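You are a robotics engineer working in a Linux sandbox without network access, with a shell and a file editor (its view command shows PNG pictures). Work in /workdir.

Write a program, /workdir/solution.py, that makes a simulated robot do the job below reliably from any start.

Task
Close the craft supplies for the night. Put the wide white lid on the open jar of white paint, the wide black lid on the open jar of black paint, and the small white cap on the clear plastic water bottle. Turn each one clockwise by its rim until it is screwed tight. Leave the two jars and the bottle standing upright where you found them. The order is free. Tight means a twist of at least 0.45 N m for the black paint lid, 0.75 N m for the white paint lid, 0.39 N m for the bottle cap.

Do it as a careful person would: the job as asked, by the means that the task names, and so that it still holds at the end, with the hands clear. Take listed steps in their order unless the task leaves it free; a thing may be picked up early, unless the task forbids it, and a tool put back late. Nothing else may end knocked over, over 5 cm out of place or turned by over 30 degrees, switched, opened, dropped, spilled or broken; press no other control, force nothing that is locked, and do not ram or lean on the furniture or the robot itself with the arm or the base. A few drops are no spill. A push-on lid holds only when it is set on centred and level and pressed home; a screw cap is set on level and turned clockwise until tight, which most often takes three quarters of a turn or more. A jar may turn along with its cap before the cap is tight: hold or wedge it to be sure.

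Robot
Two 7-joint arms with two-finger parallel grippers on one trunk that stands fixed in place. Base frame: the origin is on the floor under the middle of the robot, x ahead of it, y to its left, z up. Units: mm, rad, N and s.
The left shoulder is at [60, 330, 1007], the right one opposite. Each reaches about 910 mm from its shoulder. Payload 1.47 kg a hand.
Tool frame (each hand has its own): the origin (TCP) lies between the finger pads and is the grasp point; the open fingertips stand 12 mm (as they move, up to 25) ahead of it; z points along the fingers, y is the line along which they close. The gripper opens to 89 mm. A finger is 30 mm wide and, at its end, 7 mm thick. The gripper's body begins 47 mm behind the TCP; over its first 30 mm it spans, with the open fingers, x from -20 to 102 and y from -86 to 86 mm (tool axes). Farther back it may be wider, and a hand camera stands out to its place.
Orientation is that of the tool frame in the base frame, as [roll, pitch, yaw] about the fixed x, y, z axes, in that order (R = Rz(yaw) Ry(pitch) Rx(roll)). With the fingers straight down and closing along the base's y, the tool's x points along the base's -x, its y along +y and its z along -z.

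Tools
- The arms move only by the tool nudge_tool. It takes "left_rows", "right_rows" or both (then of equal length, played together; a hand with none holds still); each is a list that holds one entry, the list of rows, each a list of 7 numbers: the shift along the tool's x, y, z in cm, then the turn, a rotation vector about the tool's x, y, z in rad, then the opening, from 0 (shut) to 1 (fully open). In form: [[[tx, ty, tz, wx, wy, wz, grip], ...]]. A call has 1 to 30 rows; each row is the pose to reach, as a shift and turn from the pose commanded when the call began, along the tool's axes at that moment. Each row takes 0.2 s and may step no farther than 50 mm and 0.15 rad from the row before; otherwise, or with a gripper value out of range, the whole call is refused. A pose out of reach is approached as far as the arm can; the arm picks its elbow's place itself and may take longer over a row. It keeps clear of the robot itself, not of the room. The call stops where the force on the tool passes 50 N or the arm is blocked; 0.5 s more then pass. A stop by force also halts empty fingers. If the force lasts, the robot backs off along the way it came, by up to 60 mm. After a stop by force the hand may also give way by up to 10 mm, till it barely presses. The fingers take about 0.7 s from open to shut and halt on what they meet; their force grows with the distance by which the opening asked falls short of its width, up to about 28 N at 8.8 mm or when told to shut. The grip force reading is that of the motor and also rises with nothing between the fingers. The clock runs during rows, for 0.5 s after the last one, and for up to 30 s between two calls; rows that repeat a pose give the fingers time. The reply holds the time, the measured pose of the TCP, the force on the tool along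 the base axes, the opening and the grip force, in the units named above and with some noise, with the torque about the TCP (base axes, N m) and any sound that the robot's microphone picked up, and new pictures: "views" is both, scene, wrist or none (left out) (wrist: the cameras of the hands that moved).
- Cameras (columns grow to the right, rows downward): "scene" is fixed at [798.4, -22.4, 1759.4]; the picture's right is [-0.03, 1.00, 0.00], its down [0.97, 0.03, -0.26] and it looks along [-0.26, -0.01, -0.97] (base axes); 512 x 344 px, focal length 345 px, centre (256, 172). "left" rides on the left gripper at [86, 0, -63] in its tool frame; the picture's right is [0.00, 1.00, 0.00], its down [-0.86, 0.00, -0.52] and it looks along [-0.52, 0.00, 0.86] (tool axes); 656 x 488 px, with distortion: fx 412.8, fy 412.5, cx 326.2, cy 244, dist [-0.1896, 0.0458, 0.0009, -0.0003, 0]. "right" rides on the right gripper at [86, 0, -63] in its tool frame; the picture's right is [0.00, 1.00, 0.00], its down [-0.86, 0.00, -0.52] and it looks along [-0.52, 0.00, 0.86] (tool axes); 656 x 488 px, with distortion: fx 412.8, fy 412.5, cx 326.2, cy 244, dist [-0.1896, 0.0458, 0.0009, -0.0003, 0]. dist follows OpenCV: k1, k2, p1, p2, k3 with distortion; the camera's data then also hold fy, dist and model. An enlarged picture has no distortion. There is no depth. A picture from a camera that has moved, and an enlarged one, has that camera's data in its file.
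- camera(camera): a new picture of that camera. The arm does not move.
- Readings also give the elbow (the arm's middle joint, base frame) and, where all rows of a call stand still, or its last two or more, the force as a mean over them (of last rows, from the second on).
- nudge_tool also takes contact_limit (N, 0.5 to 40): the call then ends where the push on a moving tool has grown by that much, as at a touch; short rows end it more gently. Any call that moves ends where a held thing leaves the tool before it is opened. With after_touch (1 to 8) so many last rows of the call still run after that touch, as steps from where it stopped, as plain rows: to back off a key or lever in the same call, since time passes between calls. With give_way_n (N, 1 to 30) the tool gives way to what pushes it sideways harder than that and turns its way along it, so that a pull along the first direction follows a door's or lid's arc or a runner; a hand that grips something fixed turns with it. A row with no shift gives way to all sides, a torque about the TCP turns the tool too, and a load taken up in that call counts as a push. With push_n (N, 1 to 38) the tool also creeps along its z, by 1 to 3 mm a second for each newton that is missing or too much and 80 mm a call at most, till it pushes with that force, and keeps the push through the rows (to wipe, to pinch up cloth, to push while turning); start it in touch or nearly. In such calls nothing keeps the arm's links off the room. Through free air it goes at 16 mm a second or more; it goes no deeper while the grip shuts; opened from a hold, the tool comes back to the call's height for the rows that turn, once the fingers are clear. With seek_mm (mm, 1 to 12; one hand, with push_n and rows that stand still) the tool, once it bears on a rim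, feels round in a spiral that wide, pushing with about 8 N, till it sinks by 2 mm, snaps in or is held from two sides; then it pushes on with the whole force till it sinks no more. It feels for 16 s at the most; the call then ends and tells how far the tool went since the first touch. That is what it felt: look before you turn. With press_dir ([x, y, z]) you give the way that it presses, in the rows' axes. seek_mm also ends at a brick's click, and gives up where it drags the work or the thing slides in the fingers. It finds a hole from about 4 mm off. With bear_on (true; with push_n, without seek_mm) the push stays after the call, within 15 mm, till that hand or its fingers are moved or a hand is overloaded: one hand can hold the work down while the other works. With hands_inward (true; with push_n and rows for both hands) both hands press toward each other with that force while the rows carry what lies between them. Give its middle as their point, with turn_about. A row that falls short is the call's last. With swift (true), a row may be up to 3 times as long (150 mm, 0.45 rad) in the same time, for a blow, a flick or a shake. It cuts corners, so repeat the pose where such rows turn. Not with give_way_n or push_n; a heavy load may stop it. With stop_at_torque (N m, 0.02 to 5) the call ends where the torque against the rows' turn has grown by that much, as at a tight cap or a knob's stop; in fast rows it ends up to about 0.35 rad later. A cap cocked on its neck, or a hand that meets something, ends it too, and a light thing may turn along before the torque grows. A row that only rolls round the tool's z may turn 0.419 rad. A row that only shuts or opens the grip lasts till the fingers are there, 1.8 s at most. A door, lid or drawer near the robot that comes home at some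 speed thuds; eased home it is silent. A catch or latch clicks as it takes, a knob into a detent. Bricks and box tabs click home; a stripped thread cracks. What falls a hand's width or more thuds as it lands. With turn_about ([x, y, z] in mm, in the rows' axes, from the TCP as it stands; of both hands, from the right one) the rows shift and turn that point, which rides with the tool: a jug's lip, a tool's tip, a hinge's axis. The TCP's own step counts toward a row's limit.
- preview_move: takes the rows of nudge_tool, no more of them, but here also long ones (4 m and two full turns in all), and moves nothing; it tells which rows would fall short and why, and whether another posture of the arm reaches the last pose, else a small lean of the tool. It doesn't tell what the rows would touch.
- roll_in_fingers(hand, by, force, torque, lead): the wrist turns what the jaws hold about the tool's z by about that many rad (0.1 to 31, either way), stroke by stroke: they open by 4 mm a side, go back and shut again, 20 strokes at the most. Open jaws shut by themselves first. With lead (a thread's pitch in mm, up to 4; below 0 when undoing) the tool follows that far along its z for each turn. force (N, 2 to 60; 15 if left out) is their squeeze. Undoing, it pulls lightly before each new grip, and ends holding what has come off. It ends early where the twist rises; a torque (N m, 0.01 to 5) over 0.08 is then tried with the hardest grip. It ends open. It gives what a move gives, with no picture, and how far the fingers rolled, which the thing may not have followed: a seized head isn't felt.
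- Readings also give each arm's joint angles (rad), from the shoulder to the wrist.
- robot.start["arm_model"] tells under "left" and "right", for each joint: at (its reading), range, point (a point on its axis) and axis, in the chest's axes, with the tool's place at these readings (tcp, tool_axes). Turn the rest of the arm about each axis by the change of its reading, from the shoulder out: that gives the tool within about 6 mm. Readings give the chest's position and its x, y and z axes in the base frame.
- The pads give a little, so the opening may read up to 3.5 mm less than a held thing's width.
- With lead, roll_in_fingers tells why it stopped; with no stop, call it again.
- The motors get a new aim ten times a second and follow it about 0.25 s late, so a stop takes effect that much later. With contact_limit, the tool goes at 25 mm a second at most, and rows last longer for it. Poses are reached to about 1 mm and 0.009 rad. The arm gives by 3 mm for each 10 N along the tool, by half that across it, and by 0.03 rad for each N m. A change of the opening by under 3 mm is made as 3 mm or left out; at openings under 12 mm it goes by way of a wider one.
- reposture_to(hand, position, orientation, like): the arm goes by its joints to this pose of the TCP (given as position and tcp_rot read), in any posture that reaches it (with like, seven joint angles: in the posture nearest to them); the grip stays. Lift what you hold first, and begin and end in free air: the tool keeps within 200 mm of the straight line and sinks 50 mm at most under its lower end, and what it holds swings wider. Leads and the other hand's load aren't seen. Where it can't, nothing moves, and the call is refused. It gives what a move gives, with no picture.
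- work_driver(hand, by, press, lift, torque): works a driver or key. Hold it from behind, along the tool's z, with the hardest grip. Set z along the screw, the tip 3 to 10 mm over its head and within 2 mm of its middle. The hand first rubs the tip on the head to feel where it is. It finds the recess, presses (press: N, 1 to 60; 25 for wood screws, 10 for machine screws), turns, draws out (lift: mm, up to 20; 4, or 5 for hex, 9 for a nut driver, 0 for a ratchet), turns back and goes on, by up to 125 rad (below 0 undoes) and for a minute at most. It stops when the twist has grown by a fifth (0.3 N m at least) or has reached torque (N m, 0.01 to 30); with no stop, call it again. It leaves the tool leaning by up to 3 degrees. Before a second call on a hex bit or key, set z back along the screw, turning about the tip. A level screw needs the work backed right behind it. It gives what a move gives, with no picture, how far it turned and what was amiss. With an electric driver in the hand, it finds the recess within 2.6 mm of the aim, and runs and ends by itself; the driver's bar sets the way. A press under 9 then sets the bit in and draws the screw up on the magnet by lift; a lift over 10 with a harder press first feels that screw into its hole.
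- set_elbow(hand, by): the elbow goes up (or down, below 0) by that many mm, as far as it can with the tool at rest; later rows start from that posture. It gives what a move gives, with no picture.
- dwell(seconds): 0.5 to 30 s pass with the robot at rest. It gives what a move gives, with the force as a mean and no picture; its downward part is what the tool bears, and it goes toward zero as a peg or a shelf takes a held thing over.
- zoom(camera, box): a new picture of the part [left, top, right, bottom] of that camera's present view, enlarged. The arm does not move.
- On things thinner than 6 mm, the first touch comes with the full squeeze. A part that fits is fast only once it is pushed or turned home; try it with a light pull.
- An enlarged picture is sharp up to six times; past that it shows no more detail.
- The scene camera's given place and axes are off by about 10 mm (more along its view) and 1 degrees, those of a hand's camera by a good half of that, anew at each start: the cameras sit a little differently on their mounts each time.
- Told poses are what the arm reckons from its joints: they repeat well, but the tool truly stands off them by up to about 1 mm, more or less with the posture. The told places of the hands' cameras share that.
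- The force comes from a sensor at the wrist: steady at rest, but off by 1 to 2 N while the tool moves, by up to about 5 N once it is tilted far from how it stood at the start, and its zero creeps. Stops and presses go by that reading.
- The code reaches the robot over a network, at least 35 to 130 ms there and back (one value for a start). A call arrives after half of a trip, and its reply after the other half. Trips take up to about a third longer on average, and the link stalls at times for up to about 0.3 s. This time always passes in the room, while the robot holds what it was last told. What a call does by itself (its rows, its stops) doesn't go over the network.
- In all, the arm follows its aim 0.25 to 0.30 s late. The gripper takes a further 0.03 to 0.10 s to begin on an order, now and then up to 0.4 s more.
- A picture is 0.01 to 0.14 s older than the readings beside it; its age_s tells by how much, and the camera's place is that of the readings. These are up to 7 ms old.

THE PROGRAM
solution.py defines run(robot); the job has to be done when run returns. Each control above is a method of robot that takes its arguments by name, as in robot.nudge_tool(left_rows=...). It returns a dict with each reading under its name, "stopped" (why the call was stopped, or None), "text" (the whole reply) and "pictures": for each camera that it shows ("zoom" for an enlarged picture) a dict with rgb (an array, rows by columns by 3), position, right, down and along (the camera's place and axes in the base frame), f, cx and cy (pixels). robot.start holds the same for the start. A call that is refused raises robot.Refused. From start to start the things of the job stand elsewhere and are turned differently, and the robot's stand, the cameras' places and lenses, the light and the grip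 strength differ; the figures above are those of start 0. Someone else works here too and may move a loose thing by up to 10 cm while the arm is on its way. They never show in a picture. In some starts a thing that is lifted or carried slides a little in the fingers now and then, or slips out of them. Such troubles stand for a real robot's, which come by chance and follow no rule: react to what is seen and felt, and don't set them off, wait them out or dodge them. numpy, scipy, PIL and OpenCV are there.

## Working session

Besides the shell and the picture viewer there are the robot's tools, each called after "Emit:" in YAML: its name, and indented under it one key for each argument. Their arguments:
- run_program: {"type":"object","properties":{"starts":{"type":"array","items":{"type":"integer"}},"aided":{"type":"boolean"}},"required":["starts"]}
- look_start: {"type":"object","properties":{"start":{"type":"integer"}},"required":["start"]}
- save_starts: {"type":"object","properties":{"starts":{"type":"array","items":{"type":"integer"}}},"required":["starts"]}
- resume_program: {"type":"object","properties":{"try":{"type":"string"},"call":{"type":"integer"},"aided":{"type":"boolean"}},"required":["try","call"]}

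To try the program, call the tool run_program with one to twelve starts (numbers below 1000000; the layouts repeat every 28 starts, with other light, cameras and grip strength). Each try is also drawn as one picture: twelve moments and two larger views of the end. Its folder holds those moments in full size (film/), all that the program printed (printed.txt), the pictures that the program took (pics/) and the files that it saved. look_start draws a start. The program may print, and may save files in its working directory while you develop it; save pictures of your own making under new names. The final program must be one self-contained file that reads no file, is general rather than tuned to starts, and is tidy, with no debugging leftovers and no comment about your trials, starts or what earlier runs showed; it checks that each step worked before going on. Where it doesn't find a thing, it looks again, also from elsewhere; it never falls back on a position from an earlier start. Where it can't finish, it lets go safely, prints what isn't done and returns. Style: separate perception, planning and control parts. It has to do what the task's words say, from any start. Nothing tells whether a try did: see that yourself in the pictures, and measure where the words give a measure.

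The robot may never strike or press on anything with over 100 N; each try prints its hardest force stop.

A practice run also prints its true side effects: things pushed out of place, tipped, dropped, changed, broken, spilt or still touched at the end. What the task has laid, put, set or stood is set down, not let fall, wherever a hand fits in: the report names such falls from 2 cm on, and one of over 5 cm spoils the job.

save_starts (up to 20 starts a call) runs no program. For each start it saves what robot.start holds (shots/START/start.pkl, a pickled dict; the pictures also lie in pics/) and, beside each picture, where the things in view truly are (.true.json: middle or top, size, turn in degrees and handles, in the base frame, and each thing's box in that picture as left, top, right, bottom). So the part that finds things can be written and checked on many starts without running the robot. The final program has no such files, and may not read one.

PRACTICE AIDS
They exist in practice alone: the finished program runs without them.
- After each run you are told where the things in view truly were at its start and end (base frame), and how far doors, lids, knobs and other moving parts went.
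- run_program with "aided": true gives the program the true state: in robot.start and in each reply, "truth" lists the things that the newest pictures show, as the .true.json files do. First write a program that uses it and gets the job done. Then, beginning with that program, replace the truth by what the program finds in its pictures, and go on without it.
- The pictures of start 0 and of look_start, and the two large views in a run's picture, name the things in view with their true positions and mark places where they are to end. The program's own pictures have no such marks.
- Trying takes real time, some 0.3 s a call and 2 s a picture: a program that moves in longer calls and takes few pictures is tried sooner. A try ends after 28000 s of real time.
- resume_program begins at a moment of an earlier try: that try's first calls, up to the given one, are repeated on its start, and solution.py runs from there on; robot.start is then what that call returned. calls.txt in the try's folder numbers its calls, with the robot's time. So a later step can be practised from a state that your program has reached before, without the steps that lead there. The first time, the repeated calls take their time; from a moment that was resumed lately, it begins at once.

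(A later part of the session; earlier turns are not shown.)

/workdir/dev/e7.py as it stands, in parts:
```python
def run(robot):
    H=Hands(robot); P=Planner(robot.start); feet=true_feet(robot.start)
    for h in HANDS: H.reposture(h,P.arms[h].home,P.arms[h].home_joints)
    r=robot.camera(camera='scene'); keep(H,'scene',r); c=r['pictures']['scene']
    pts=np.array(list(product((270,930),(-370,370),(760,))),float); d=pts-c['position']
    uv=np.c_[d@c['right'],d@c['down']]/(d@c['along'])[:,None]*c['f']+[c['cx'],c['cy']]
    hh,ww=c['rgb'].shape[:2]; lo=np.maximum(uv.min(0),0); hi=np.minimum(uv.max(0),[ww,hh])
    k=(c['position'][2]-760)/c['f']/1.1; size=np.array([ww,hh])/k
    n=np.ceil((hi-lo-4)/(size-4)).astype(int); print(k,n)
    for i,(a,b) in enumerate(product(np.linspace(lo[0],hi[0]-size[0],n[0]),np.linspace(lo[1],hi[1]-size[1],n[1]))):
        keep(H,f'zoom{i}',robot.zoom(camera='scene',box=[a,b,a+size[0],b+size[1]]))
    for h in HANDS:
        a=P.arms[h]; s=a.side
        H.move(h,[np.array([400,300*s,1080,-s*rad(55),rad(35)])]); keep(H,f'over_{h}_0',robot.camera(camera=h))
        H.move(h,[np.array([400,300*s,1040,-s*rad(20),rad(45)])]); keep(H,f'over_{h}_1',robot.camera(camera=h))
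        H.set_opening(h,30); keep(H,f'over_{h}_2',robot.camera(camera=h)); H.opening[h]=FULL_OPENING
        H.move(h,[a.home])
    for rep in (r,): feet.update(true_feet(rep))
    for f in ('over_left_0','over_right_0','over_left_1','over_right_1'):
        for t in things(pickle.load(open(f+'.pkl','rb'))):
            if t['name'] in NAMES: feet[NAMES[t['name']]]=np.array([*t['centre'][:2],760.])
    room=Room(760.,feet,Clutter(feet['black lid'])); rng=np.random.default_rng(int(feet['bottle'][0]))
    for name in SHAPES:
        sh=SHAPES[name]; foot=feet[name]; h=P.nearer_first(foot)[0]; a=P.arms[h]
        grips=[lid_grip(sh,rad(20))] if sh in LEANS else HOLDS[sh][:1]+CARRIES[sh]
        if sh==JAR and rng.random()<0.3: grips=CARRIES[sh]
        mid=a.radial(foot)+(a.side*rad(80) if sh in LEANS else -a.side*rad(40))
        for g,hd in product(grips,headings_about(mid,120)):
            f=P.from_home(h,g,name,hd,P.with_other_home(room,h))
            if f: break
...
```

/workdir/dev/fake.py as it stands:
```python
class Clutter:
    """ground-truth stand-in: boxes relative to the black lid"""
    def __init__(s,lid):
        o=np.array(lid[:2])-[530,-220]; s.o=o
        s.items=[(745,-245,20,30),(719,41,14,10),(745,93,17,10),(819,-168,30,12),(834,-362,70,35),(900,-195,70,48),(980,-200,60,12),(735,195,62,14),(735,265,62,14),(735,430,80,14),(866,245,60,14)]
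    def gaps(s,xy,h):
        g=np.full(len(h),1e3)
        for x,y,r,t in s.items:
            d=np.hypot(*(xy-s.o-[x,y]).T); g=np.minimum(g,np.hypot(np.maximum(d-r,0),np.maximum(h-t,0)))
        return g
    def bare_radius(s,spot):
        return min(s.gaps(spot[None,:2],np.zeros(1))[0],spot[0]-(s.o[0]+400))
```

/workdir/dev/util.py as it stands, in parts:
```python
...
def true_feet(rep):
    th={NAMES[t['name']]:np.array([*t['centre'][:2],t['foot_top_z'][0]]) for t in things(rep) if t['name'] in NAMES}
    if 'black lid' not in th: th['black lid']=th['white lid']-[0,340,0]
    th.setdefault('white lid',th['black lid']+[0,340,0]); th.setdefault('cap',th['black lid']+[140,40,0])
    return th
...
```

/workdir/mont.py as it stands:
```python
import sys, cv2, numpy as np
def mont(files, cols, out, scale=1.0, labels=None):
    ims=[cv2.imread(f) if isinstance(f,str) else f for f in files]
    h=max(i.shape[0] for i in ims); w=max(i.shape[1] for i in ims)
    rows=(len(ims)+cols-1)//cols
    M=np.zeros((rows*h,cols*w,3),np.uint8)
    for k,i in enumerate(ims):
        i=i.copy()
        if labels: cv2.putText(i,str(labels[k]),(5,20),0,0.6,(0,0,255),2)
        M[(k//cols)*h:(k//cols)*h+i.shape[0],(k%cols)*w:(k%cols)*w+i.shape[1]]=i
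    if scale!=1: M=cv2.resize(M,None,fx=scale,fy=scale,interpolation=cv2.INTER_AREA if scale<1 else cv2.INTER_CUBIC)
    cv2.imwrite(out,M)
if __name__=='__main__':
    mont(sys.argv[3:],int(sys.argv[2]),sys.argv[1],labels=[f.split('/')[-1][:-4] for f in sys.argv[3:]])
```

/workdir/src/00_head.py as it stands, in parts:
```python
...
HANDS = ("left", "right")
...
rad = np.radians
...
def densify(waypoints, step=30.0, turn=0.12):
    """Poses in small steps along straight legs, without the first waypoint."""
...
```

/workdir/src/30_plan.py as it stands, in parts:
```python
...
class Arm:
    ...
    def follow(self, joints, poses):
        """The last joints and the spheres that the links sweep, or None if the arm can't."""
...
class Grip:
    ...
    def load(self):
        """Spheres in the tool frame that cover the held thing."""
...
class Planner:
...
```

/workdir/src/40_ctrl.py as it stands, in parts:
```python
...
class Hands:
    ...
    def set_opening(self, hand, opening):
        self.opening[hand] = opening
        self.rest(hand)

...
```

Emit:
run_program:
  starts: [0,1,2,4]
  aided: true

```text
start 0: the program ran to its end; ended at 79 s after 45 calls; force stops 0; side effects: none; picture: runs/012_start0/film.png
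truly, at the start (base frame, mm): white paint jar middle [611.0, 20.0, 793.0], turned -133.0 degrees; black paint jar middle [736.0, -43.0, 793.0], turned -178.0 degrees; water bottle middle [855.0, -10.0, 854.0], turned -144.0 degrees; white paint lid middle [530.0, 120.0, 766.0], turned -90.0 degrees; black paint lid middle [530.0, -220.0, 766.0], turned -90.0 degrees
truly, at the end (base frame, mm): white paint jar middle [611.0, 20.0, 793.0], turned -133.0 degrees; black paint jar middle [736.0, -43.0, 793.0], turned -178.0 degrees; water bottle middle [855.0, -10.0, 854.0], turned -144.0 degrees; black paint lid middle [530.0, -220.0, 766.0], turned -90.0 degrees
truly, parts that move: loaded glue stick slides from 0 (shut) to 126 (open) mm: 0 at the start, 0 to 0 on the way, 0 at the end; glue gun trigger turns from 0 (shut) to 17 (open) degrees: -0 at the start, -0 to -0 on the way, -0 at the end
2.6349926175912253 [2 2]

start 1: the program crashed; ended at 25 s after 23 calls; force stops 0; side effects: none; picture: runs/012_start1/film.png
truly, at the start (base frame, mm): white paint jar middle [576.0, -21.0, 793.0], turned 138.0 degrees; black paint jar middle [491.0, -250.0, 793.0], turned -34.0 degrees; water bottle middle [837.0, 32.0, 854.0], turned 127.0 degrees; white paint lid middle [580.0, 170.0, 766.0], turned -90.0 degrees; black paint lid middle [580.0, -170.0, 766.0], turned -90.0 degrees
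truly, at the end (base frame, mm): white paint jar middle [576.0, -21.0, 793.0], turned 138.0 degrees; black paint jar middle [491.0, -250.0, 793.0], turned -34.0 degrees; water bottle middle [837.0, 32.0, 854.0], turned 127.0 degrees
2.6112799599892274 [2 3]
Traceback (most recent call last):
  File "solution.py", line 682, in run
    for rep in (r,): feet.update(true_feet(rep))
                                 ~~~~~~~~~^^^^^
  File "solution.py", line 648, in true_feet
    if 'black lid' not in th: th['black lid']=th['white lid']-[0,340,0]
                                              ~~^^^^^^^^^^^^^
KeyError: 'white lid'

start 2: the program ran to its end; ended at 78 s after 45 calls; force stops 0; side effects: none; picture: runs/012_start2/film.png
truly, at the start (base frame, mm): white paint jar middle [697.0, 38.0, 793.0], turned 67.0 degrees; black paint jar middle [535.0, 6.0, 793.0], turned 180.0 degrees; water bottle middle [873.0, 121.0, 854.0], turned 153.0 degrees; white paint lid middle [530.0, 220.0, 766.0], turned -90.0 degrees; black paint lid middle [530.0, -120.0, 766.0], turned -90.0 degrees
truly, at the end (base frame, mm): white paint jar middle [697.0, 38.0, 793.0], turned 67.0 degrees; black paint jar middle [535.0, 6.0, 793.0], turned 180.0 degrees; water bottle middle [873.0, 121.0, 854.0], turned 153.0 degrees; white paint lid middle [530.0, 220.0, 766.0], turned -90.0 degrees
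truly, parts that move: loaded glue stick slides from 0 (shut) to 126 (open) mm: 0 at the start, 0 to 0 on the way, 0 at the end; glue gun trigger turns from 0 (shut) to 17 (open) degrees: -0 at the start, -0 to -0 on the way, -0 at the end
2.684022038567493 [2 2]

start 4: the program ran to its end; ended at 83 s after 49 calls; force stops 0; side effects: none; picture: runs/012_start4/film.png
truly, at the start (base frame, mm): white paint jar middle [802.0, -47.0, 793.0], turned 80.0 degrees; black paint jar middle [467.0, -47.0, 793.0], turned 76.0 degrees; water bottle middle [565.0, -20.0, 854.0], turned 124.0 degrees; white paint lid middle [580.0, 220.0, 766.0], turned -90.0 degrees
truly, at the end (base frame, mm): white paint jar middle [802.0, -47.0, 793.0], turned 80.0 degrees; black paint jar middle [467.0, -47.0, 793.0], turned 76.0 degrees; water bottle middle [565.0, -20.0, 854.0], turned 124.0 degrees; white paint lid middle [580.0, 220.0, 766.0], turned -90.0 degrees
truly, parts that move: glue gun trigger turns from 0 (shut) to 17 (open) degrees: -0 at the start, -0 to -0 on the way, -0 at the end; loaded glue stick slides from 0 (shut) to 126 (open) mm: 0 at the start, 0 to 0 on the way, 0 at the end
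2.633096830177122 [2 3]
```

```bash
ls /workdir/runs
```

```text
003_start0
004_start0
005_start3
006_start0
007_start3
008_start3
009_start3
010_start3
011_start3
012_start0
012_start1
012_start2
012_start4
```

```bash
cd /workdir && cat > tmp/v2.py <<'E'
import pickle,cv2,numpy as np,glob,sys
sys.path.insert(0,'.')
from mont import mont
def im(f):
    r=pickle.load(open(f,'rb')); k=list(r['pictures'])[0]; return np.ascontiguousarray(r['pictures'][k]['rgb'][:,:,::-1])
fs=[f for p in sys.argv[3:] for f in sorted(glob.glob(p))]
mont([im(f) for f in fs],int(sys.argv[2]),sys.argv[1],labels=[f.split('start')[1][:-4] for f in fs])
E
python3 tmp/v2.py tmp/m.png 4 'runs/012*/scene.pkl' 'runs/012_start0/zoom*.pkl' 'runs/012_start1/zoom*.pkl'; python3 tmp/v2.py tmp/m1.png 3 'runs/012_start[01]/over*_[01].pkl' 'runs/012_start0/over_left_2.pkl'
```

```text
(no output)
```

View /workdir/tmp/m.png

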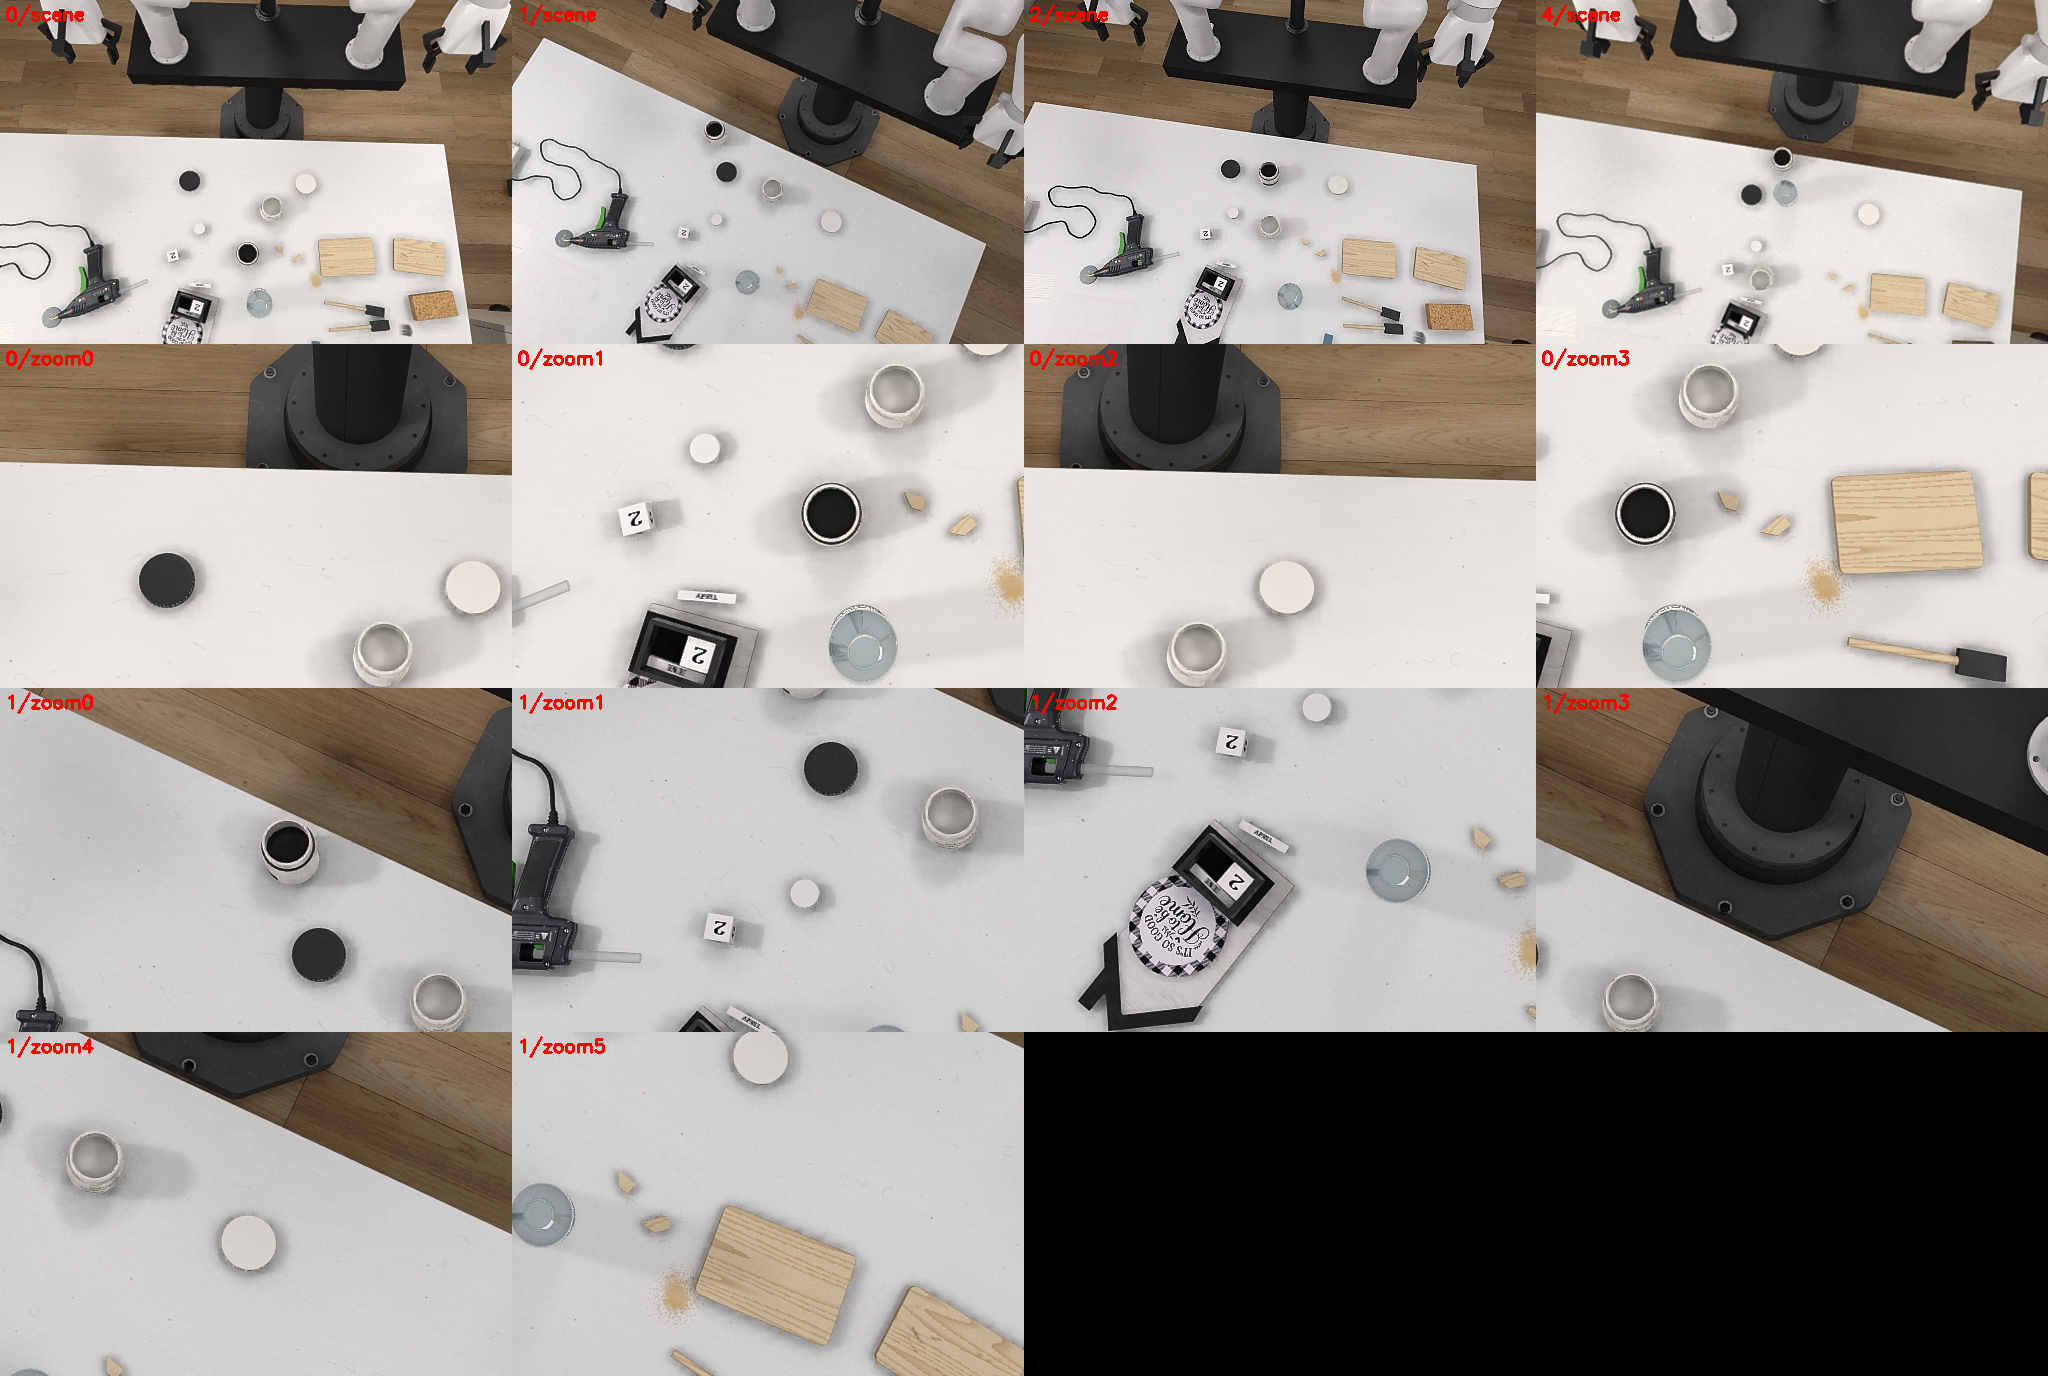

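View /workdir/tmp/m1.png

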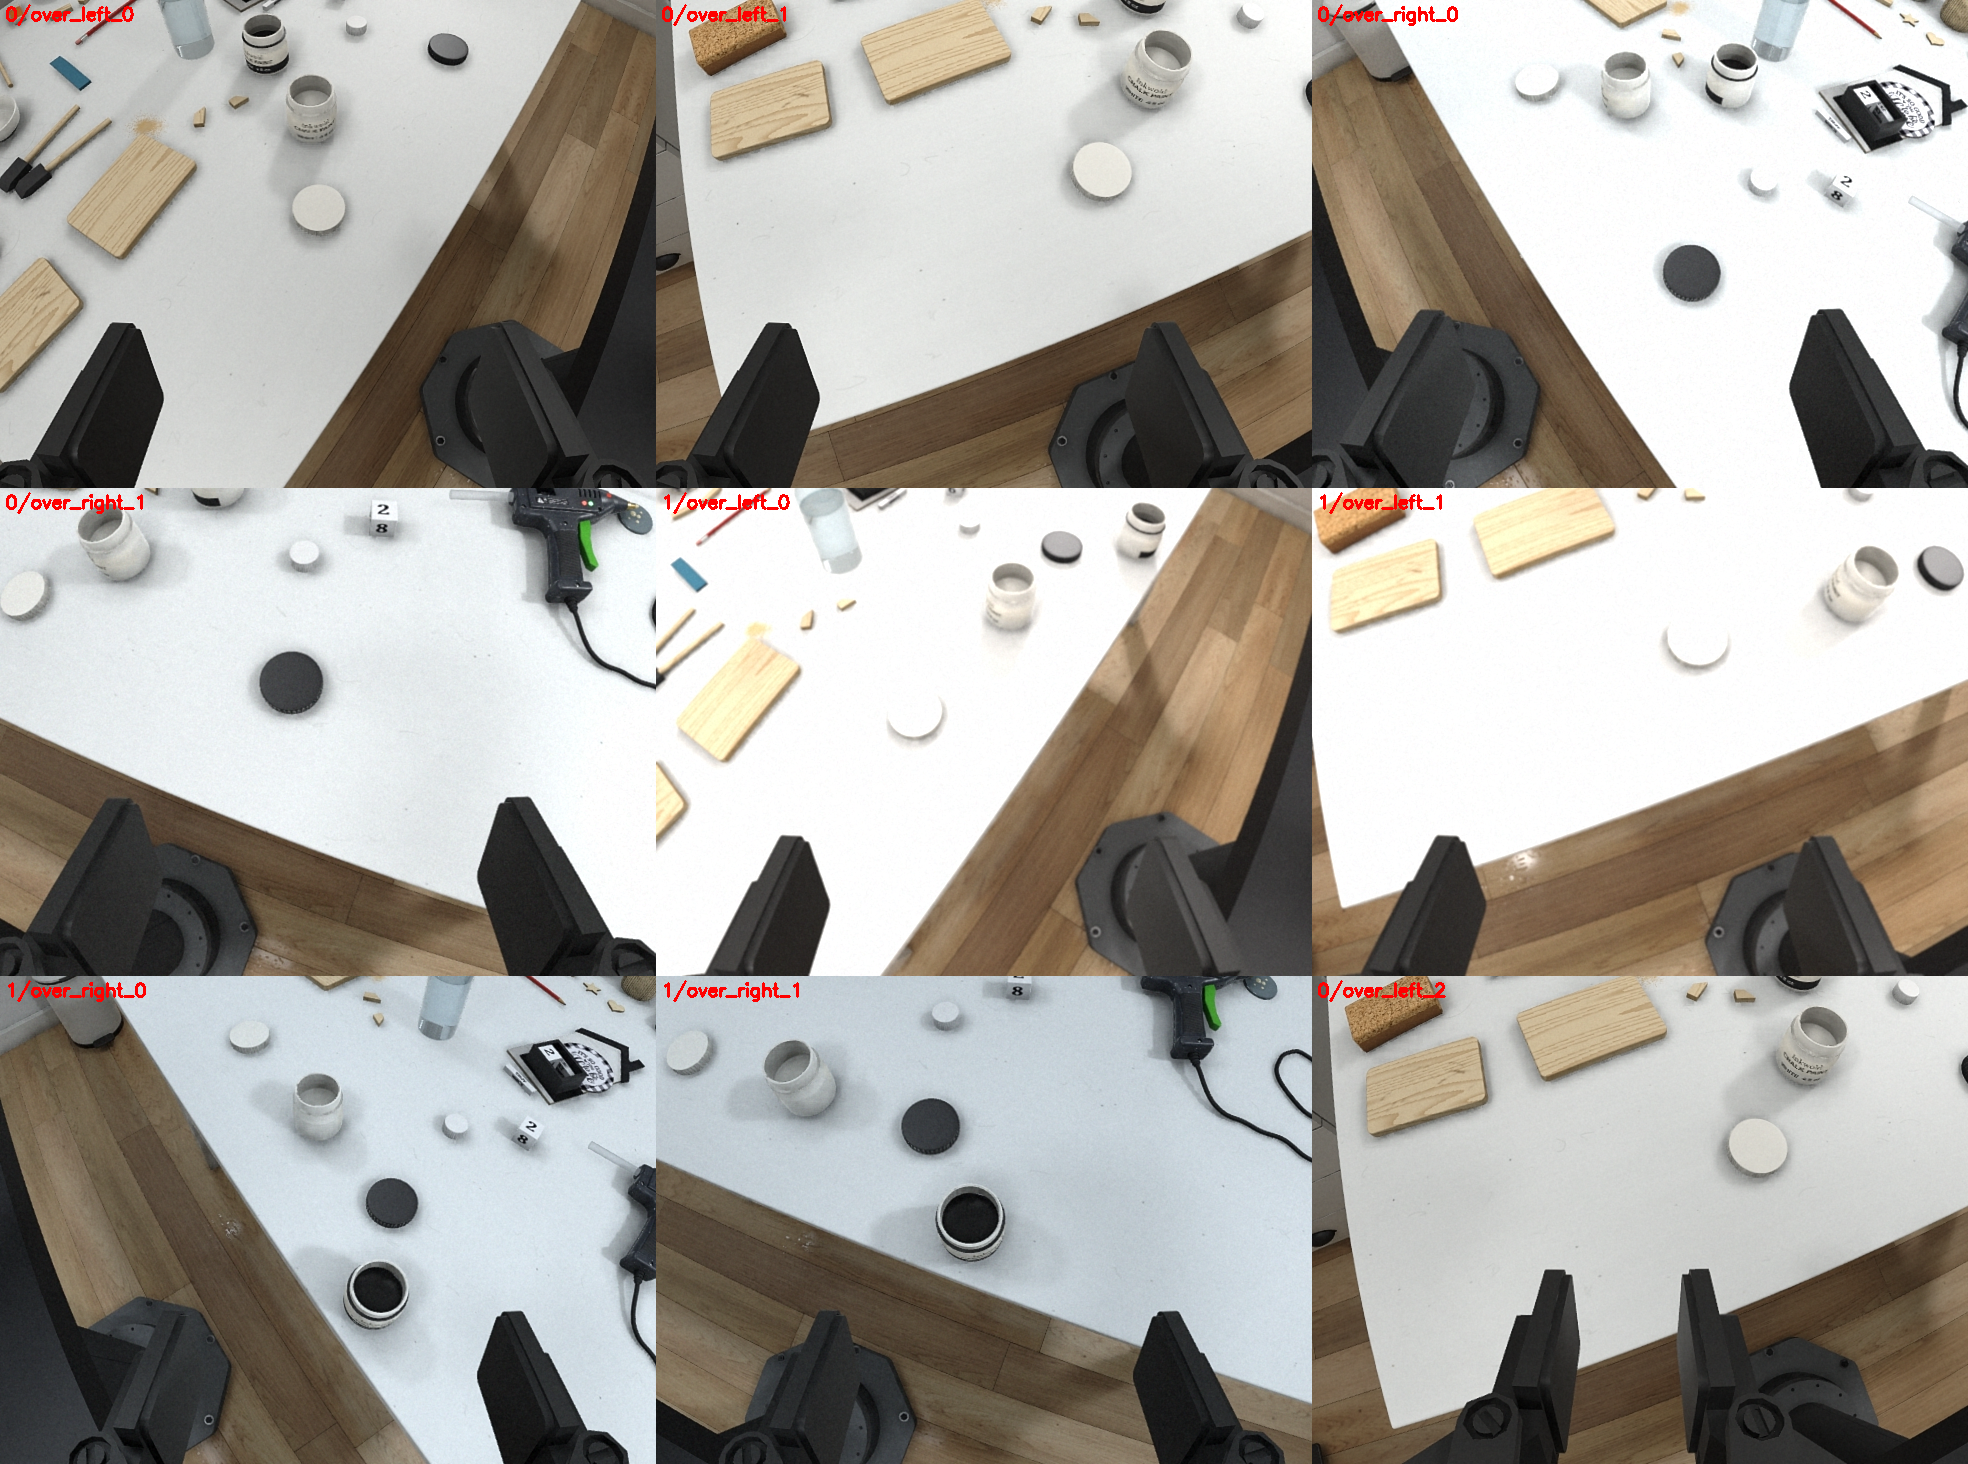

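```bash
cd /workdir && python3 - <<'E'
import pickle,cv2,numpy as np
def im(f):
    r=pickle.load(open(f,'rb')); k=list(r['pictures'])[0]; print(r[k+'_width'] if k+'_width' in r else r['state'][k+'_width']); return np.ascontiguousarray(r['pictures'][k]['rgb'][:,:,::-1])
a=im('runs/012_start0/over_left_0.pkl')[300:,0:200]; b=im('runs/012_start0/over_left_2.pkl')[280:468,120:320]
g=lambda x:cv2.resize((255*(x/255.)**0.55).astype(np.uint8),None,fx=5,fy=5,interpolation=cv2.INTER_CUBIC)
cv2.imwrite('tmp/m.png',np.hstack([g(a),g(b)]))
E
```

```text
88.8
29.6
```

View /workdir/tmp/m.png

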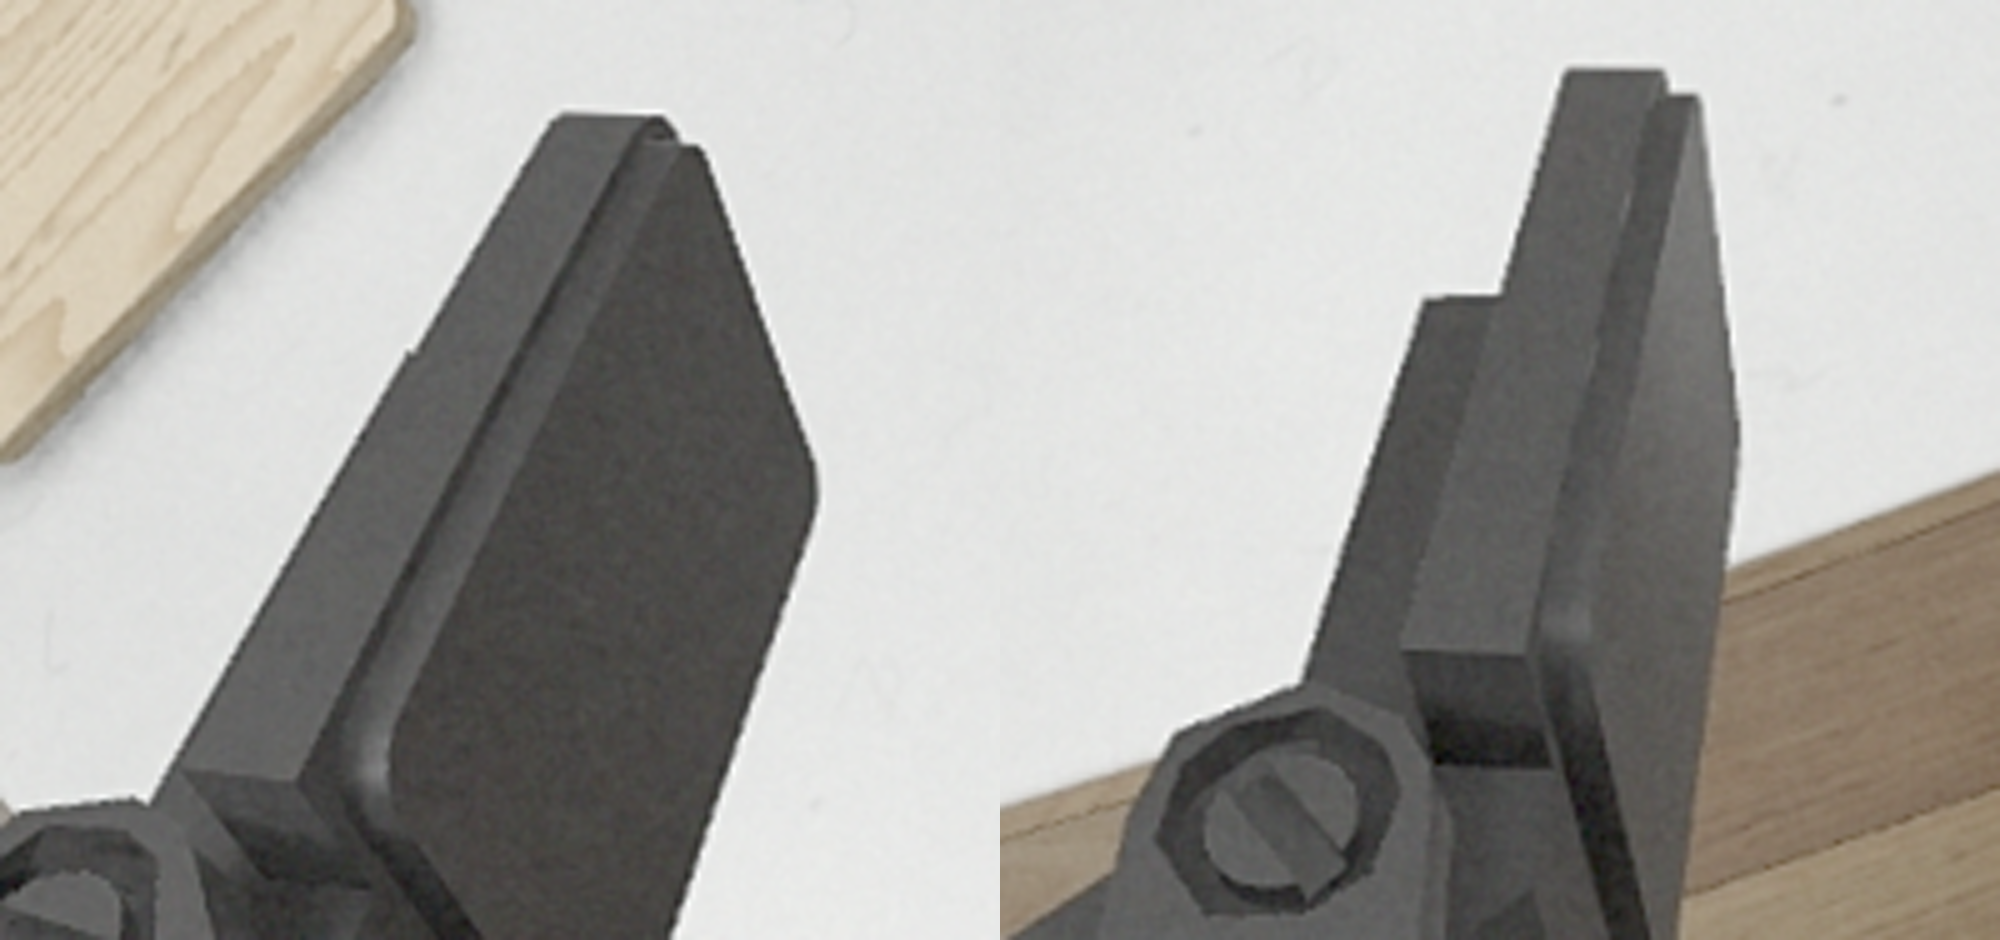

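```bash
cd /workdir && python3 - <<'E'
s=open('dev/e7.py').read()
s=s.replace("feet=true_feet(robot.start)","feet={}")
s=s.replace("[400,300*s,1080,-s*rad(55),rad(35)]","[560,250*s,1080,-s*rad(10),rad(25)]").replace("[400,300*s,1040,-s*rad(20),rad(45)]","[520,170*s,1080,-s*rad(50),rad(30)]")
s=s.replace("""    for rep in (r,): feet.update(true_feet(rep))
    for f in ('over_left_0','over_right_0','over_left_1','over_right_1'):
""","""    for f in [f'zoom{j}' for j in range(i+1)]+['scene','over_left_0','over_right_0','over_left_1','over_right_1']:
""")
s=s.replace("    room=Room","    if 'black lid' not in feet: feet['black lid']=feet['white lid']-[0,340,0]\n    feet.setdefault('white lid',feet['black lid']+[0,340,0]); feet.setdefault('cap',feet['black lid']+[140,40,0]); pickle.dump(feet,open('feet.pk','wb'))\n    room=Room")
s=s.replace("; print(k,n)","").replace("H.set_opening(h,30)","H.set_opening(h,36)")
open('dev/e7.py','w').write(s)
E
cat src/00_head.py src/30_plan.py src/40_ctrl.py dev/fake.py dev/util.py dev/e7.py > solution.py
cat > tmp/k3.py <<'E'
import sys,time,pickle; sys.path.insert(0,'dev')
exec(open('src/00_head.py').read()+open('src/30_plan.py').read()+open('dev/fake.py').read())
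np.set_printoptions(precision=2,suppress=True,linewidth=200)
P=Planner(pickle.load(open('shots/0/start.pkl','rb')))
for h in HANDS:
    a=P.arms[h]; s=a.side; w=[a.home,np.array([560,250*s,1080,-s*rad(10),rad(25)]),np.array([520,170*s,1080,-s*rad(50),rad(30)]),a.home]
    for k in (2,3,4):
        f=a.follow(a.home_joints,densify(w[:k])); print(h,k,f and (f[0],(f[1][:,2]-f[1][:,3]).min()))
E
python3 tmp/k3.py
```

```text
left 2 (array([ 0.28, -0.34, -0.1 ,  2.69,  0.07, -0.34, -0.09]), np.float64(1060.7767769549278))
left 3 (array([ 1.35, -0.88, -1.11,  2.56, -0.47,  0.18, -0.39]), np.float64(1060.7767769549278))
left 4 (array([ 0.38, -1.12, -0.4 ,  2.56, -0.42,  1.32,  0.16]), np.float64(1060.7767769549278))
right 2 (array([ 0.28, -0.34, -0.1 ,  2.69,  0.07, -0.34, -0.09]), np.float64(1060.8702253826161))
right 3 (array([ 1.35, -0.88, -1.11,  2.56, -0.46,  0.18, -0.39]), np.float64(1060.8702253826161))
right 4 (array([ 0.38, -1.12, -0.4 ,  2.56, -0.42,  1.32,  0.16]), np.float64(1060.8702253826161))
```

Emit:
run_program:
  starts: [0,1,2,3,4,5,6,7,8,9,10,11]
  aided: true

```text
start 0: the program ran to its end; ended at 82 s after 45 calls; force stops 0; side effects: none; picture: runs/013_start0/film.png
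truly, at the start (base frame, mm): white paint jar middle [611.0, 20.0, 793.0], turned -133.0 degrees; black paint jar middle [736.0, -43.0, 793.0], turned -178.0 degrees; water bottle middle [855.0, -10.0, 854.0], turned -144.0 degrees; white paint lid middle [530.0, 120.0, 766.0], turned -90.0 degrees; black paint lid middle [530.0, -220.0, 766.0], turned -90.0 degrees
truly, at the end (base frame, mm): white paint jar middle [611.0, 20.0, 793.0], turned -133.0 degrees; black paint jar middle [736.0, -43.0, 793.0], turned -178.0 degrees; water bottle middle [855.0, -10.0, 854.0], turned -144.0 degrees; black paint lid middle [530.0, -220.0, 766.0], turned -90.0 degrees
truly, parts that move: loaded glue stick slides from 0 (shut) to 126 (open) mm: 0 at the start, 0 to 0 on the way, 0 at the end; glue gun trigger turns from 0 (shut) to 17 (open) degrees: -0 at the start, -0 to -0 on the way, -0 at the end

start 1: the program ran to its end; ended at 87 s after 47 calls; force stops 0; side effects: none; picture: runs/013_start1/film.png
truly, at the start (base frame, mm): white paint jar middle [576.0, -21.0, 793.0], turned 138.0 degrees; black paint jar middle [491.0, -250.0, 793.0], turned -34.0 degrees; water bottle middle [837.0, 32.0, 854.0], turned 127.0 degrees; white paint lid middle [580.0, 170.0, 766.0], turned -90.0 degrees; black paint lid middle [580.0, -170.0, 766.0], turned -90.0 degrees
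truly, at the end (base frame, mm): white paint jar middle [576.0, -21.0, 793.0], turned 138.0 degrees; black paint jar middle [491.0, -250.0, 793.0], turned -34.0 degrees; water bottle middle [837.0, 32.0, 854.0], turned 127.0 degrees
truly, parts that move: loaded glue stick slides from 0 (shut) to 126 (open) mm: 0 at the start, 0 to 0 on the way, 0 at the end; glue gun trigger turns from 0 (shut) to 17 (open) degrees: -0 at the start, -0 to -0 on the way, -0 at the end

start 2: the program ran to its end; ended at 81 s after 45 calls; force stops 0; side effects: none; picture: runs/013_start2/film.png
truly, at the start (base frame, mm): white paint jar middle [697.0, 38.0, 793.0], turned 67.0 degrees; black paint jar middle [535.0, 6.0, 793.0], turned 180.0 degrees; water bottle middle [873.0, 121.0, 854.0], turned 153.0 degrees; white paint lid middle [530.0, 220.0, 766.0], turned -90.0 degrees; black paint lid middle [530.0, -120.0, 766.0], turned -90.0 degrees
truly, at the end (base frame, mm): white paint jar middle [697.0, 38.0, 793.0], turned 67.0 degrees; black paint jar middle [535.0, 6.0, 793.0], turned 180.0 degrees; water bottle middle [873.0, 121.0, 854.0], turned 153.0 degrees; white paint lid middle [530.0, 220.0, 766.0], turned -90.0 degrees
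truly, parts that move: loaded glue stick slides from 0 (shut) to 126 (open) mm: 0 at the start, 0 to 0 on the way, 0 at the end; glue gun trigger turns from 0 (shut) to 17 (open) degrees: -0 at the start, -0 to -0 on the way, -0 at the end

start 3: the program ran to its end; ended at 80 s after 45 calls; force stops 0; side effects: none; picture: runs/013_start3/film.png
truly, at the start (base frame, mm): white paint jar middle [498.0, -23.0, 793.0], turned 171.0 degrees; black paint jar middle [564.0, -205.0, 793.0], turned -12.0 degrees; water bottle middle [683.0, -3.0, 854.0], turned 141.0 degrees; black paint lid middle [480.0, -120.0, 766.0], turned -90.0 degrees; white paint lid middle [480.0, 220.0, 766.0], turned -90.0 degrees
truly, at the end (base frame, mm): white paint jar middle [498.0, -23.0, 793.0], turned 171.0 degrees; black paint jar middle [564.0, -205.0, 793.0], turned -12.0 degrees; water bottle middle [683.0, -3.0, 854.0], turned 141.0 degrees; white paint lid middle [480.0, 220.0, 766.0], turned -90.0 degrees; black paint lid middle [480.0, -120.0, 766.0], turned -90.0 degrees
truly, parts that move: loaded glue stick slides from 0 (shut) to 126 (open) mm: 0 at the start, 0 to 0 on the way, 0 at the end; glue gun trigger turns from 0 (shut) to 17 (open) degrees: -0 at the start, -0 to -0 on the way, -0 at the end

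start 4: the program ran to its end; ended at 85 s after 49 calls; force stops 0; side effects: none; picture: runs/013_start4/film.png
truly, at the start (base frame, mm): white paint jar middle [802.0, -47.0, 793.0], turned 80.0 degrees; black paint jar middle [467.0, -47.0, 793.0], turned 76.0 degrees; water bottle middle [565.0, -20.0, 854.0], turned 124.0 degrees; white paint lid middle [580.0, 220.0, 766.0], turned -90.0 degrees
truly, at the end (base frame, mm): white paint jar middle [802.0, -47.0, 793.0], turned 80.0 degrees; black paint jar middle [467.0, -47.0, 793.0], turned 76.0 degrees; water bottle middle [565.0, -20.0, 854.0], turned 124.0 degrees; white paint lid middle [580.0, 220.0, 766.0], turned -90.0 degrees
truly, parts that move: loaded glue stick slides from 0 (shut) to 126 (open) mm: 0 at the start, 0 to 0 on the way, 0 at the end; glue gun trigger turns from 0 (shut) to 17 (open) degrees: -0 at the start, -0 to -0 on the way, -0 at the end

start 5: the program ran to its end; ended at 75 s after 45 calls; force stops 0; side effects: none; picture: runs/013_start5/film.png
truly, at the start (base frame, mm): white paint jar middle [421.0, 39.0, 793.0], turned 85.0 degrees; black paint jar middle [549.0, -49.0, 793.0], turned 144.0 degrees; water bottle middle [674.0, -223.0, 854.0], turned -69.0 degrees; white paint lid middle [530.0, 170.0, 766.0], turned -90.0 degrees; black paint lid middle [530.0, -170.0, 766.0], turned -90.0 degrees
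truly, at the end (base frame, mm): white paint jar middle [421.0, 39.0, 793.0], turned 85.0 degrees; black paint jar middle [549.0, -49.0, 793.0], turned 144.0 degrees; water bottle middle [674.0, -223.0, 854.0], turned -69.0 degrees; black paint lid middle [530.0, -170.0, 766.0], turned -90.0 degrees; white paint lid middle [530.0, 170.0, 766.0], turned -90.0 degrees
truly, parts that move: loaded glue stick slides from 0 (shut) to 126 (open) mm: 0 at the start, 0 to 0 on the way, 0 at the end; glue gun trigger turns from 0 (shut) to 17 (open) degrees: -0 at the start, -0 to -0 on the way, -0 at the end
none cap

start 6: the program ran to its end; ended at 84 s after 47 calls; force stops 0; side effects: none; picture: runs/013_start6/film.png
truly, at the start (base frame, mm): white paint jar middle [751.0, -37.0, 793.0], turned 3.0 degrees; black paint jar middle [394.0, -278.0, 793.0], turned -38.0 degrees; water bottle middle [549.0, -95.0, 854.0], turned -44.0 degrees; white paint lid middle [480.0, 120.0, 766.0], turned -90.0 degrees; black paint lid middle [480.0, -220.0, 766.0], turned -90.0 degrees
truly, at the end (base frame, mm): white paint jar middle [751.0, -37.0, 793.0], turned 3.0 degrees; black paint jar middle [394.0, -278.0, 793.0], turned -38.0 degrees; water bottle middle [549.0, -95.0, 854.0], turned -44.0 degrees; black paint lid middle [480.0, -220.0, 766.0], turned -90.0 degrees; white paint lid middle [480.0, 120.0, 766.0], turned -90.0 degrees
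truly, parts that move: loaded glue stick slides from 0 (shut) to 126 (open) mm: 0 at the start, 0 to 0 on the way, 0 at the end; glue gun trigger turns from 0 (shut) to 17 (open) degrees: -0 at the start, -0 to -0 on the way, -0 at the end

start 7: the program ran to its end; ended at 84 s after 47 calls; force stops 0; side effects: none; picture: runs/013_start7/film.png
truly, at the start (base frame, mm): white paint jar middle [454.0, 22.0, 793.0], turned -46.0 degrees; black paint jar middle [420.0, -134.0, 793.0], turned 96.0 degrees; water bottle middle [619.0, 135.0, 854.0], turned -31.0 degrees; white paint lid middle [530.0, 220.0, 766.0], turned -90.0 degrees; black paint lid middle [530.0, -120.0, 766.0], turned -90.0 degrees; wood offcut middle [719.0, 141.0, 764.0], turned -105.0 degrees
truly, at the end (base frame, mm): white paint jar middle [454.0, 22.0, 793.0], turned -46.0 degrees; black paint jar middle [420.0, -134.0, 793.0], turned 96.0 degrees; water bottle middle [619.0, 135.0, 854.0], turned -31.0 degrees; white paint lid middle [530.0, 220.0, 766.0], turned -90.0 degrees
truly, parts that move: loaded glue stick slides from 0 (shut) to 126 (open) mm: 0 at the start, 0 to 0 on the way, 0 at the end; glue gun trigger turns from 0 (shut) to 17 (open) degrees: -0 at the start, -0 to -0 on the way, -0 at the end

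start 8: the program ran to its end; ended at 79 s after 45 calls; force stops 0; side effects: none; picture: runs/013_start8/film.png
truly, at the start (base frame, mm): white paint jar middle [425.0, -3.0, 793.0], turned 98.0 degrees; black paint jar middle [541.0, -257.0, 793.0], turned 23.0 degrees; water bottle middle [841.0, 14.0, 854.0], turned -143.0 degrees; black paint lid middle [530.0, -170.0, 766.0], turned -90.0 degrees; white paint lid middle [530.0, 170.0, 766.0], turned -90.0 degrees
truly, at the end (base frame, mm): white paint jar middle [425.0, -3.0, 793.0], turned 98.0 degrees; black paint jar middle [541.0, -257.0, 793.0], turned 23.0 degrees; water bottle middle [841.0, 14.0, 854.0], turned -143.0 degrees; white paint lid middle [530.0, 170.0, 766.0], turned -90.0 degrees; black paint lid middle [530.0, -170.0, 766.0], turned -90.0 degrees
truly, parts that move: loaded glue stick slides from 0 (shut) to 126 (open) mm: 0 at the start, 0 to 0 on the way, 0 at the end; glue gun trigger turns from 0 (shut) to 17 (open) degrees: -0 at the start, -0 to -0 on the way, -0 at the end

start 9: the program ran to its end; ended at 85 s after 45 calls; force stops 0; side effects: none; picture: runs/013_start9/film.png
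truly, at the start (base frame, mm): white paint jar middle [494.0, 275.0, 793.0], turned 177.0 degrees; black paint jar middle [609.0, 43.0, 793.0], turned 163.0 degrees; water bottle middle [859.0, 74.0, 854.0], turned 54.0 degrees; black paint lid middle [530.0, -170.0, 766.0], turned -90.0 degrees; white paint lid middle [530.0, 170.0, 766.0], turned -90.0 degrees
truly, at the end (base frame, mm): white paint jar middle [494.0, 275.0, 793.0], turned 177.0 degrees; black paint jar middle [609.0, 43.0, 793.0], turned 163.0 degrees; water bottle middle [859.0, 74.0, 854.0], turned 54.0 degrees; black paint lid middle [530.0, -170.0, 766.0], turned -90.0 degrees; white paint lid middle [530.0, 170.0, 766.0], turned -90.0 degrees
truly, parts that move: loaded glue stick slides from 0 (shut) to 126 (open) mm: 0 at the start, 0 to 0 on the way, 0 at the end; glue gun trigger turns from 0 (shut) to 17 (open) degrees: -0 at the start, -0 to -0 on the way, -0 at the end

start 10: the program ran to its end; ended at 83 s after 47 calls; force stops 0; side effects: none; picture: runs/013_start10/film.png
truly, at the start (base frame, mm): white paint jar middle [366.0, 203.0, 793.0], turned -77.0 degrees; black paint jar middle [451.0, -105.0, 793.0], turned -96.0 degrees; water bottle middle [729.0, 14.0, 854.0], turned 174.0 degrees; white paint lid middle [380.0, 120.0, 766.0], turned -90.0 degrees; black paint lid middle [380.0, -220.0, 766.0], turned -90.0 degrees; bottle cap middle [520.0, -180.0, 768.0], turned -90.0 degrees; blank plaque middle [585.0, 230.0, 766.0], turned -86.0 degrees; wood offcut middle [569.0, 41.0, 764.0], turned -105.0 degrees
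truly, at the end (base frame, mm): white paint jar middle [366.0, 203.0, 793.0], turned -77.0 degrees; black paint jar middle [451.0, -105.0, 793.0], turned -96.0 degrees; water bottle middle [729.0, 14.0, 854.0], turned 174.0 degrees; black paint lid middle [380.0, -220.0, 766.0], turned -90.0 degrees; rough plaque middle [580.0, 430.0, 766.0], turned -95.0 degrees; white paint lid middle [380.0, 120.0, 766.0], turned -90.0 degrees; bottle cap middle [520.0, -180.0, 768.0], turned -90.0 degrees; high digit cube middle [595.0, -245.0, 774.0], turned -73.0 degrees; blank plaque middle [585.0, 230.0, 766.0], turned -86.0 degrees
truly, parts that move: loaded glue stick slides from 0 (shut) to 126 (open) mm: 0 at the start, 0 to 0 on the way, 0 at the end; glue gun trigger turns from 0 (shut) to 17 (open) degrees: -0 at the start, -0 to -0 on the way, -0 at the end; feed carriage slides from 0 (shut) to 5 (open) mm: -0 at the start, -0 to -0 on the way, -0 at the end

start 11: the program ran to its end; ended at 85 s after 47 calls; force stops 0; side effects: none; picture: runs/013_start11/film.png
truly, at the start (base frame, mm): white paint jar middle [492.0, 306.0, 793.0], turned 172.0 degrees; black paint jar middle [395.0, -63.0, 793.0], turned -5.0 degrees; water bottle middle [436.0, 18.0, 854.0], turned -180.0 degrees; white paint lid middle [480.0, 220.0, 766.0], turned -90.0 degrees; black paint lid middle [480.0, -120.0, 766.0], turned -90.0 degrees
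truly, at the end (base frame, mm): white paint jar middle [492.0, 306.0, 793.0], turned 172.0 degrees; black paint jar middle [395.0, -63.0, 793.0], turned -5.0 degrees; water bottle middle [436.0, 18.0, 854.0], turned -180.0 degrees; white paint lid middle [480.0, 220.0, 766.0], turned -90.0 degrees; black paint lid middle [480.0, -120.0, 766.0], turned -90.0 degrees
truly, parts that move: loaded glue stick slides from 0 (shut) to 126 (open) mm: 0 at the start, 0 to 0 on the way, 0 at the end; glue gun trigger turns from 0 (shut) to 17 (open) degrees: -0 at the start, -0 to -0 on the way, -0 at the end
```

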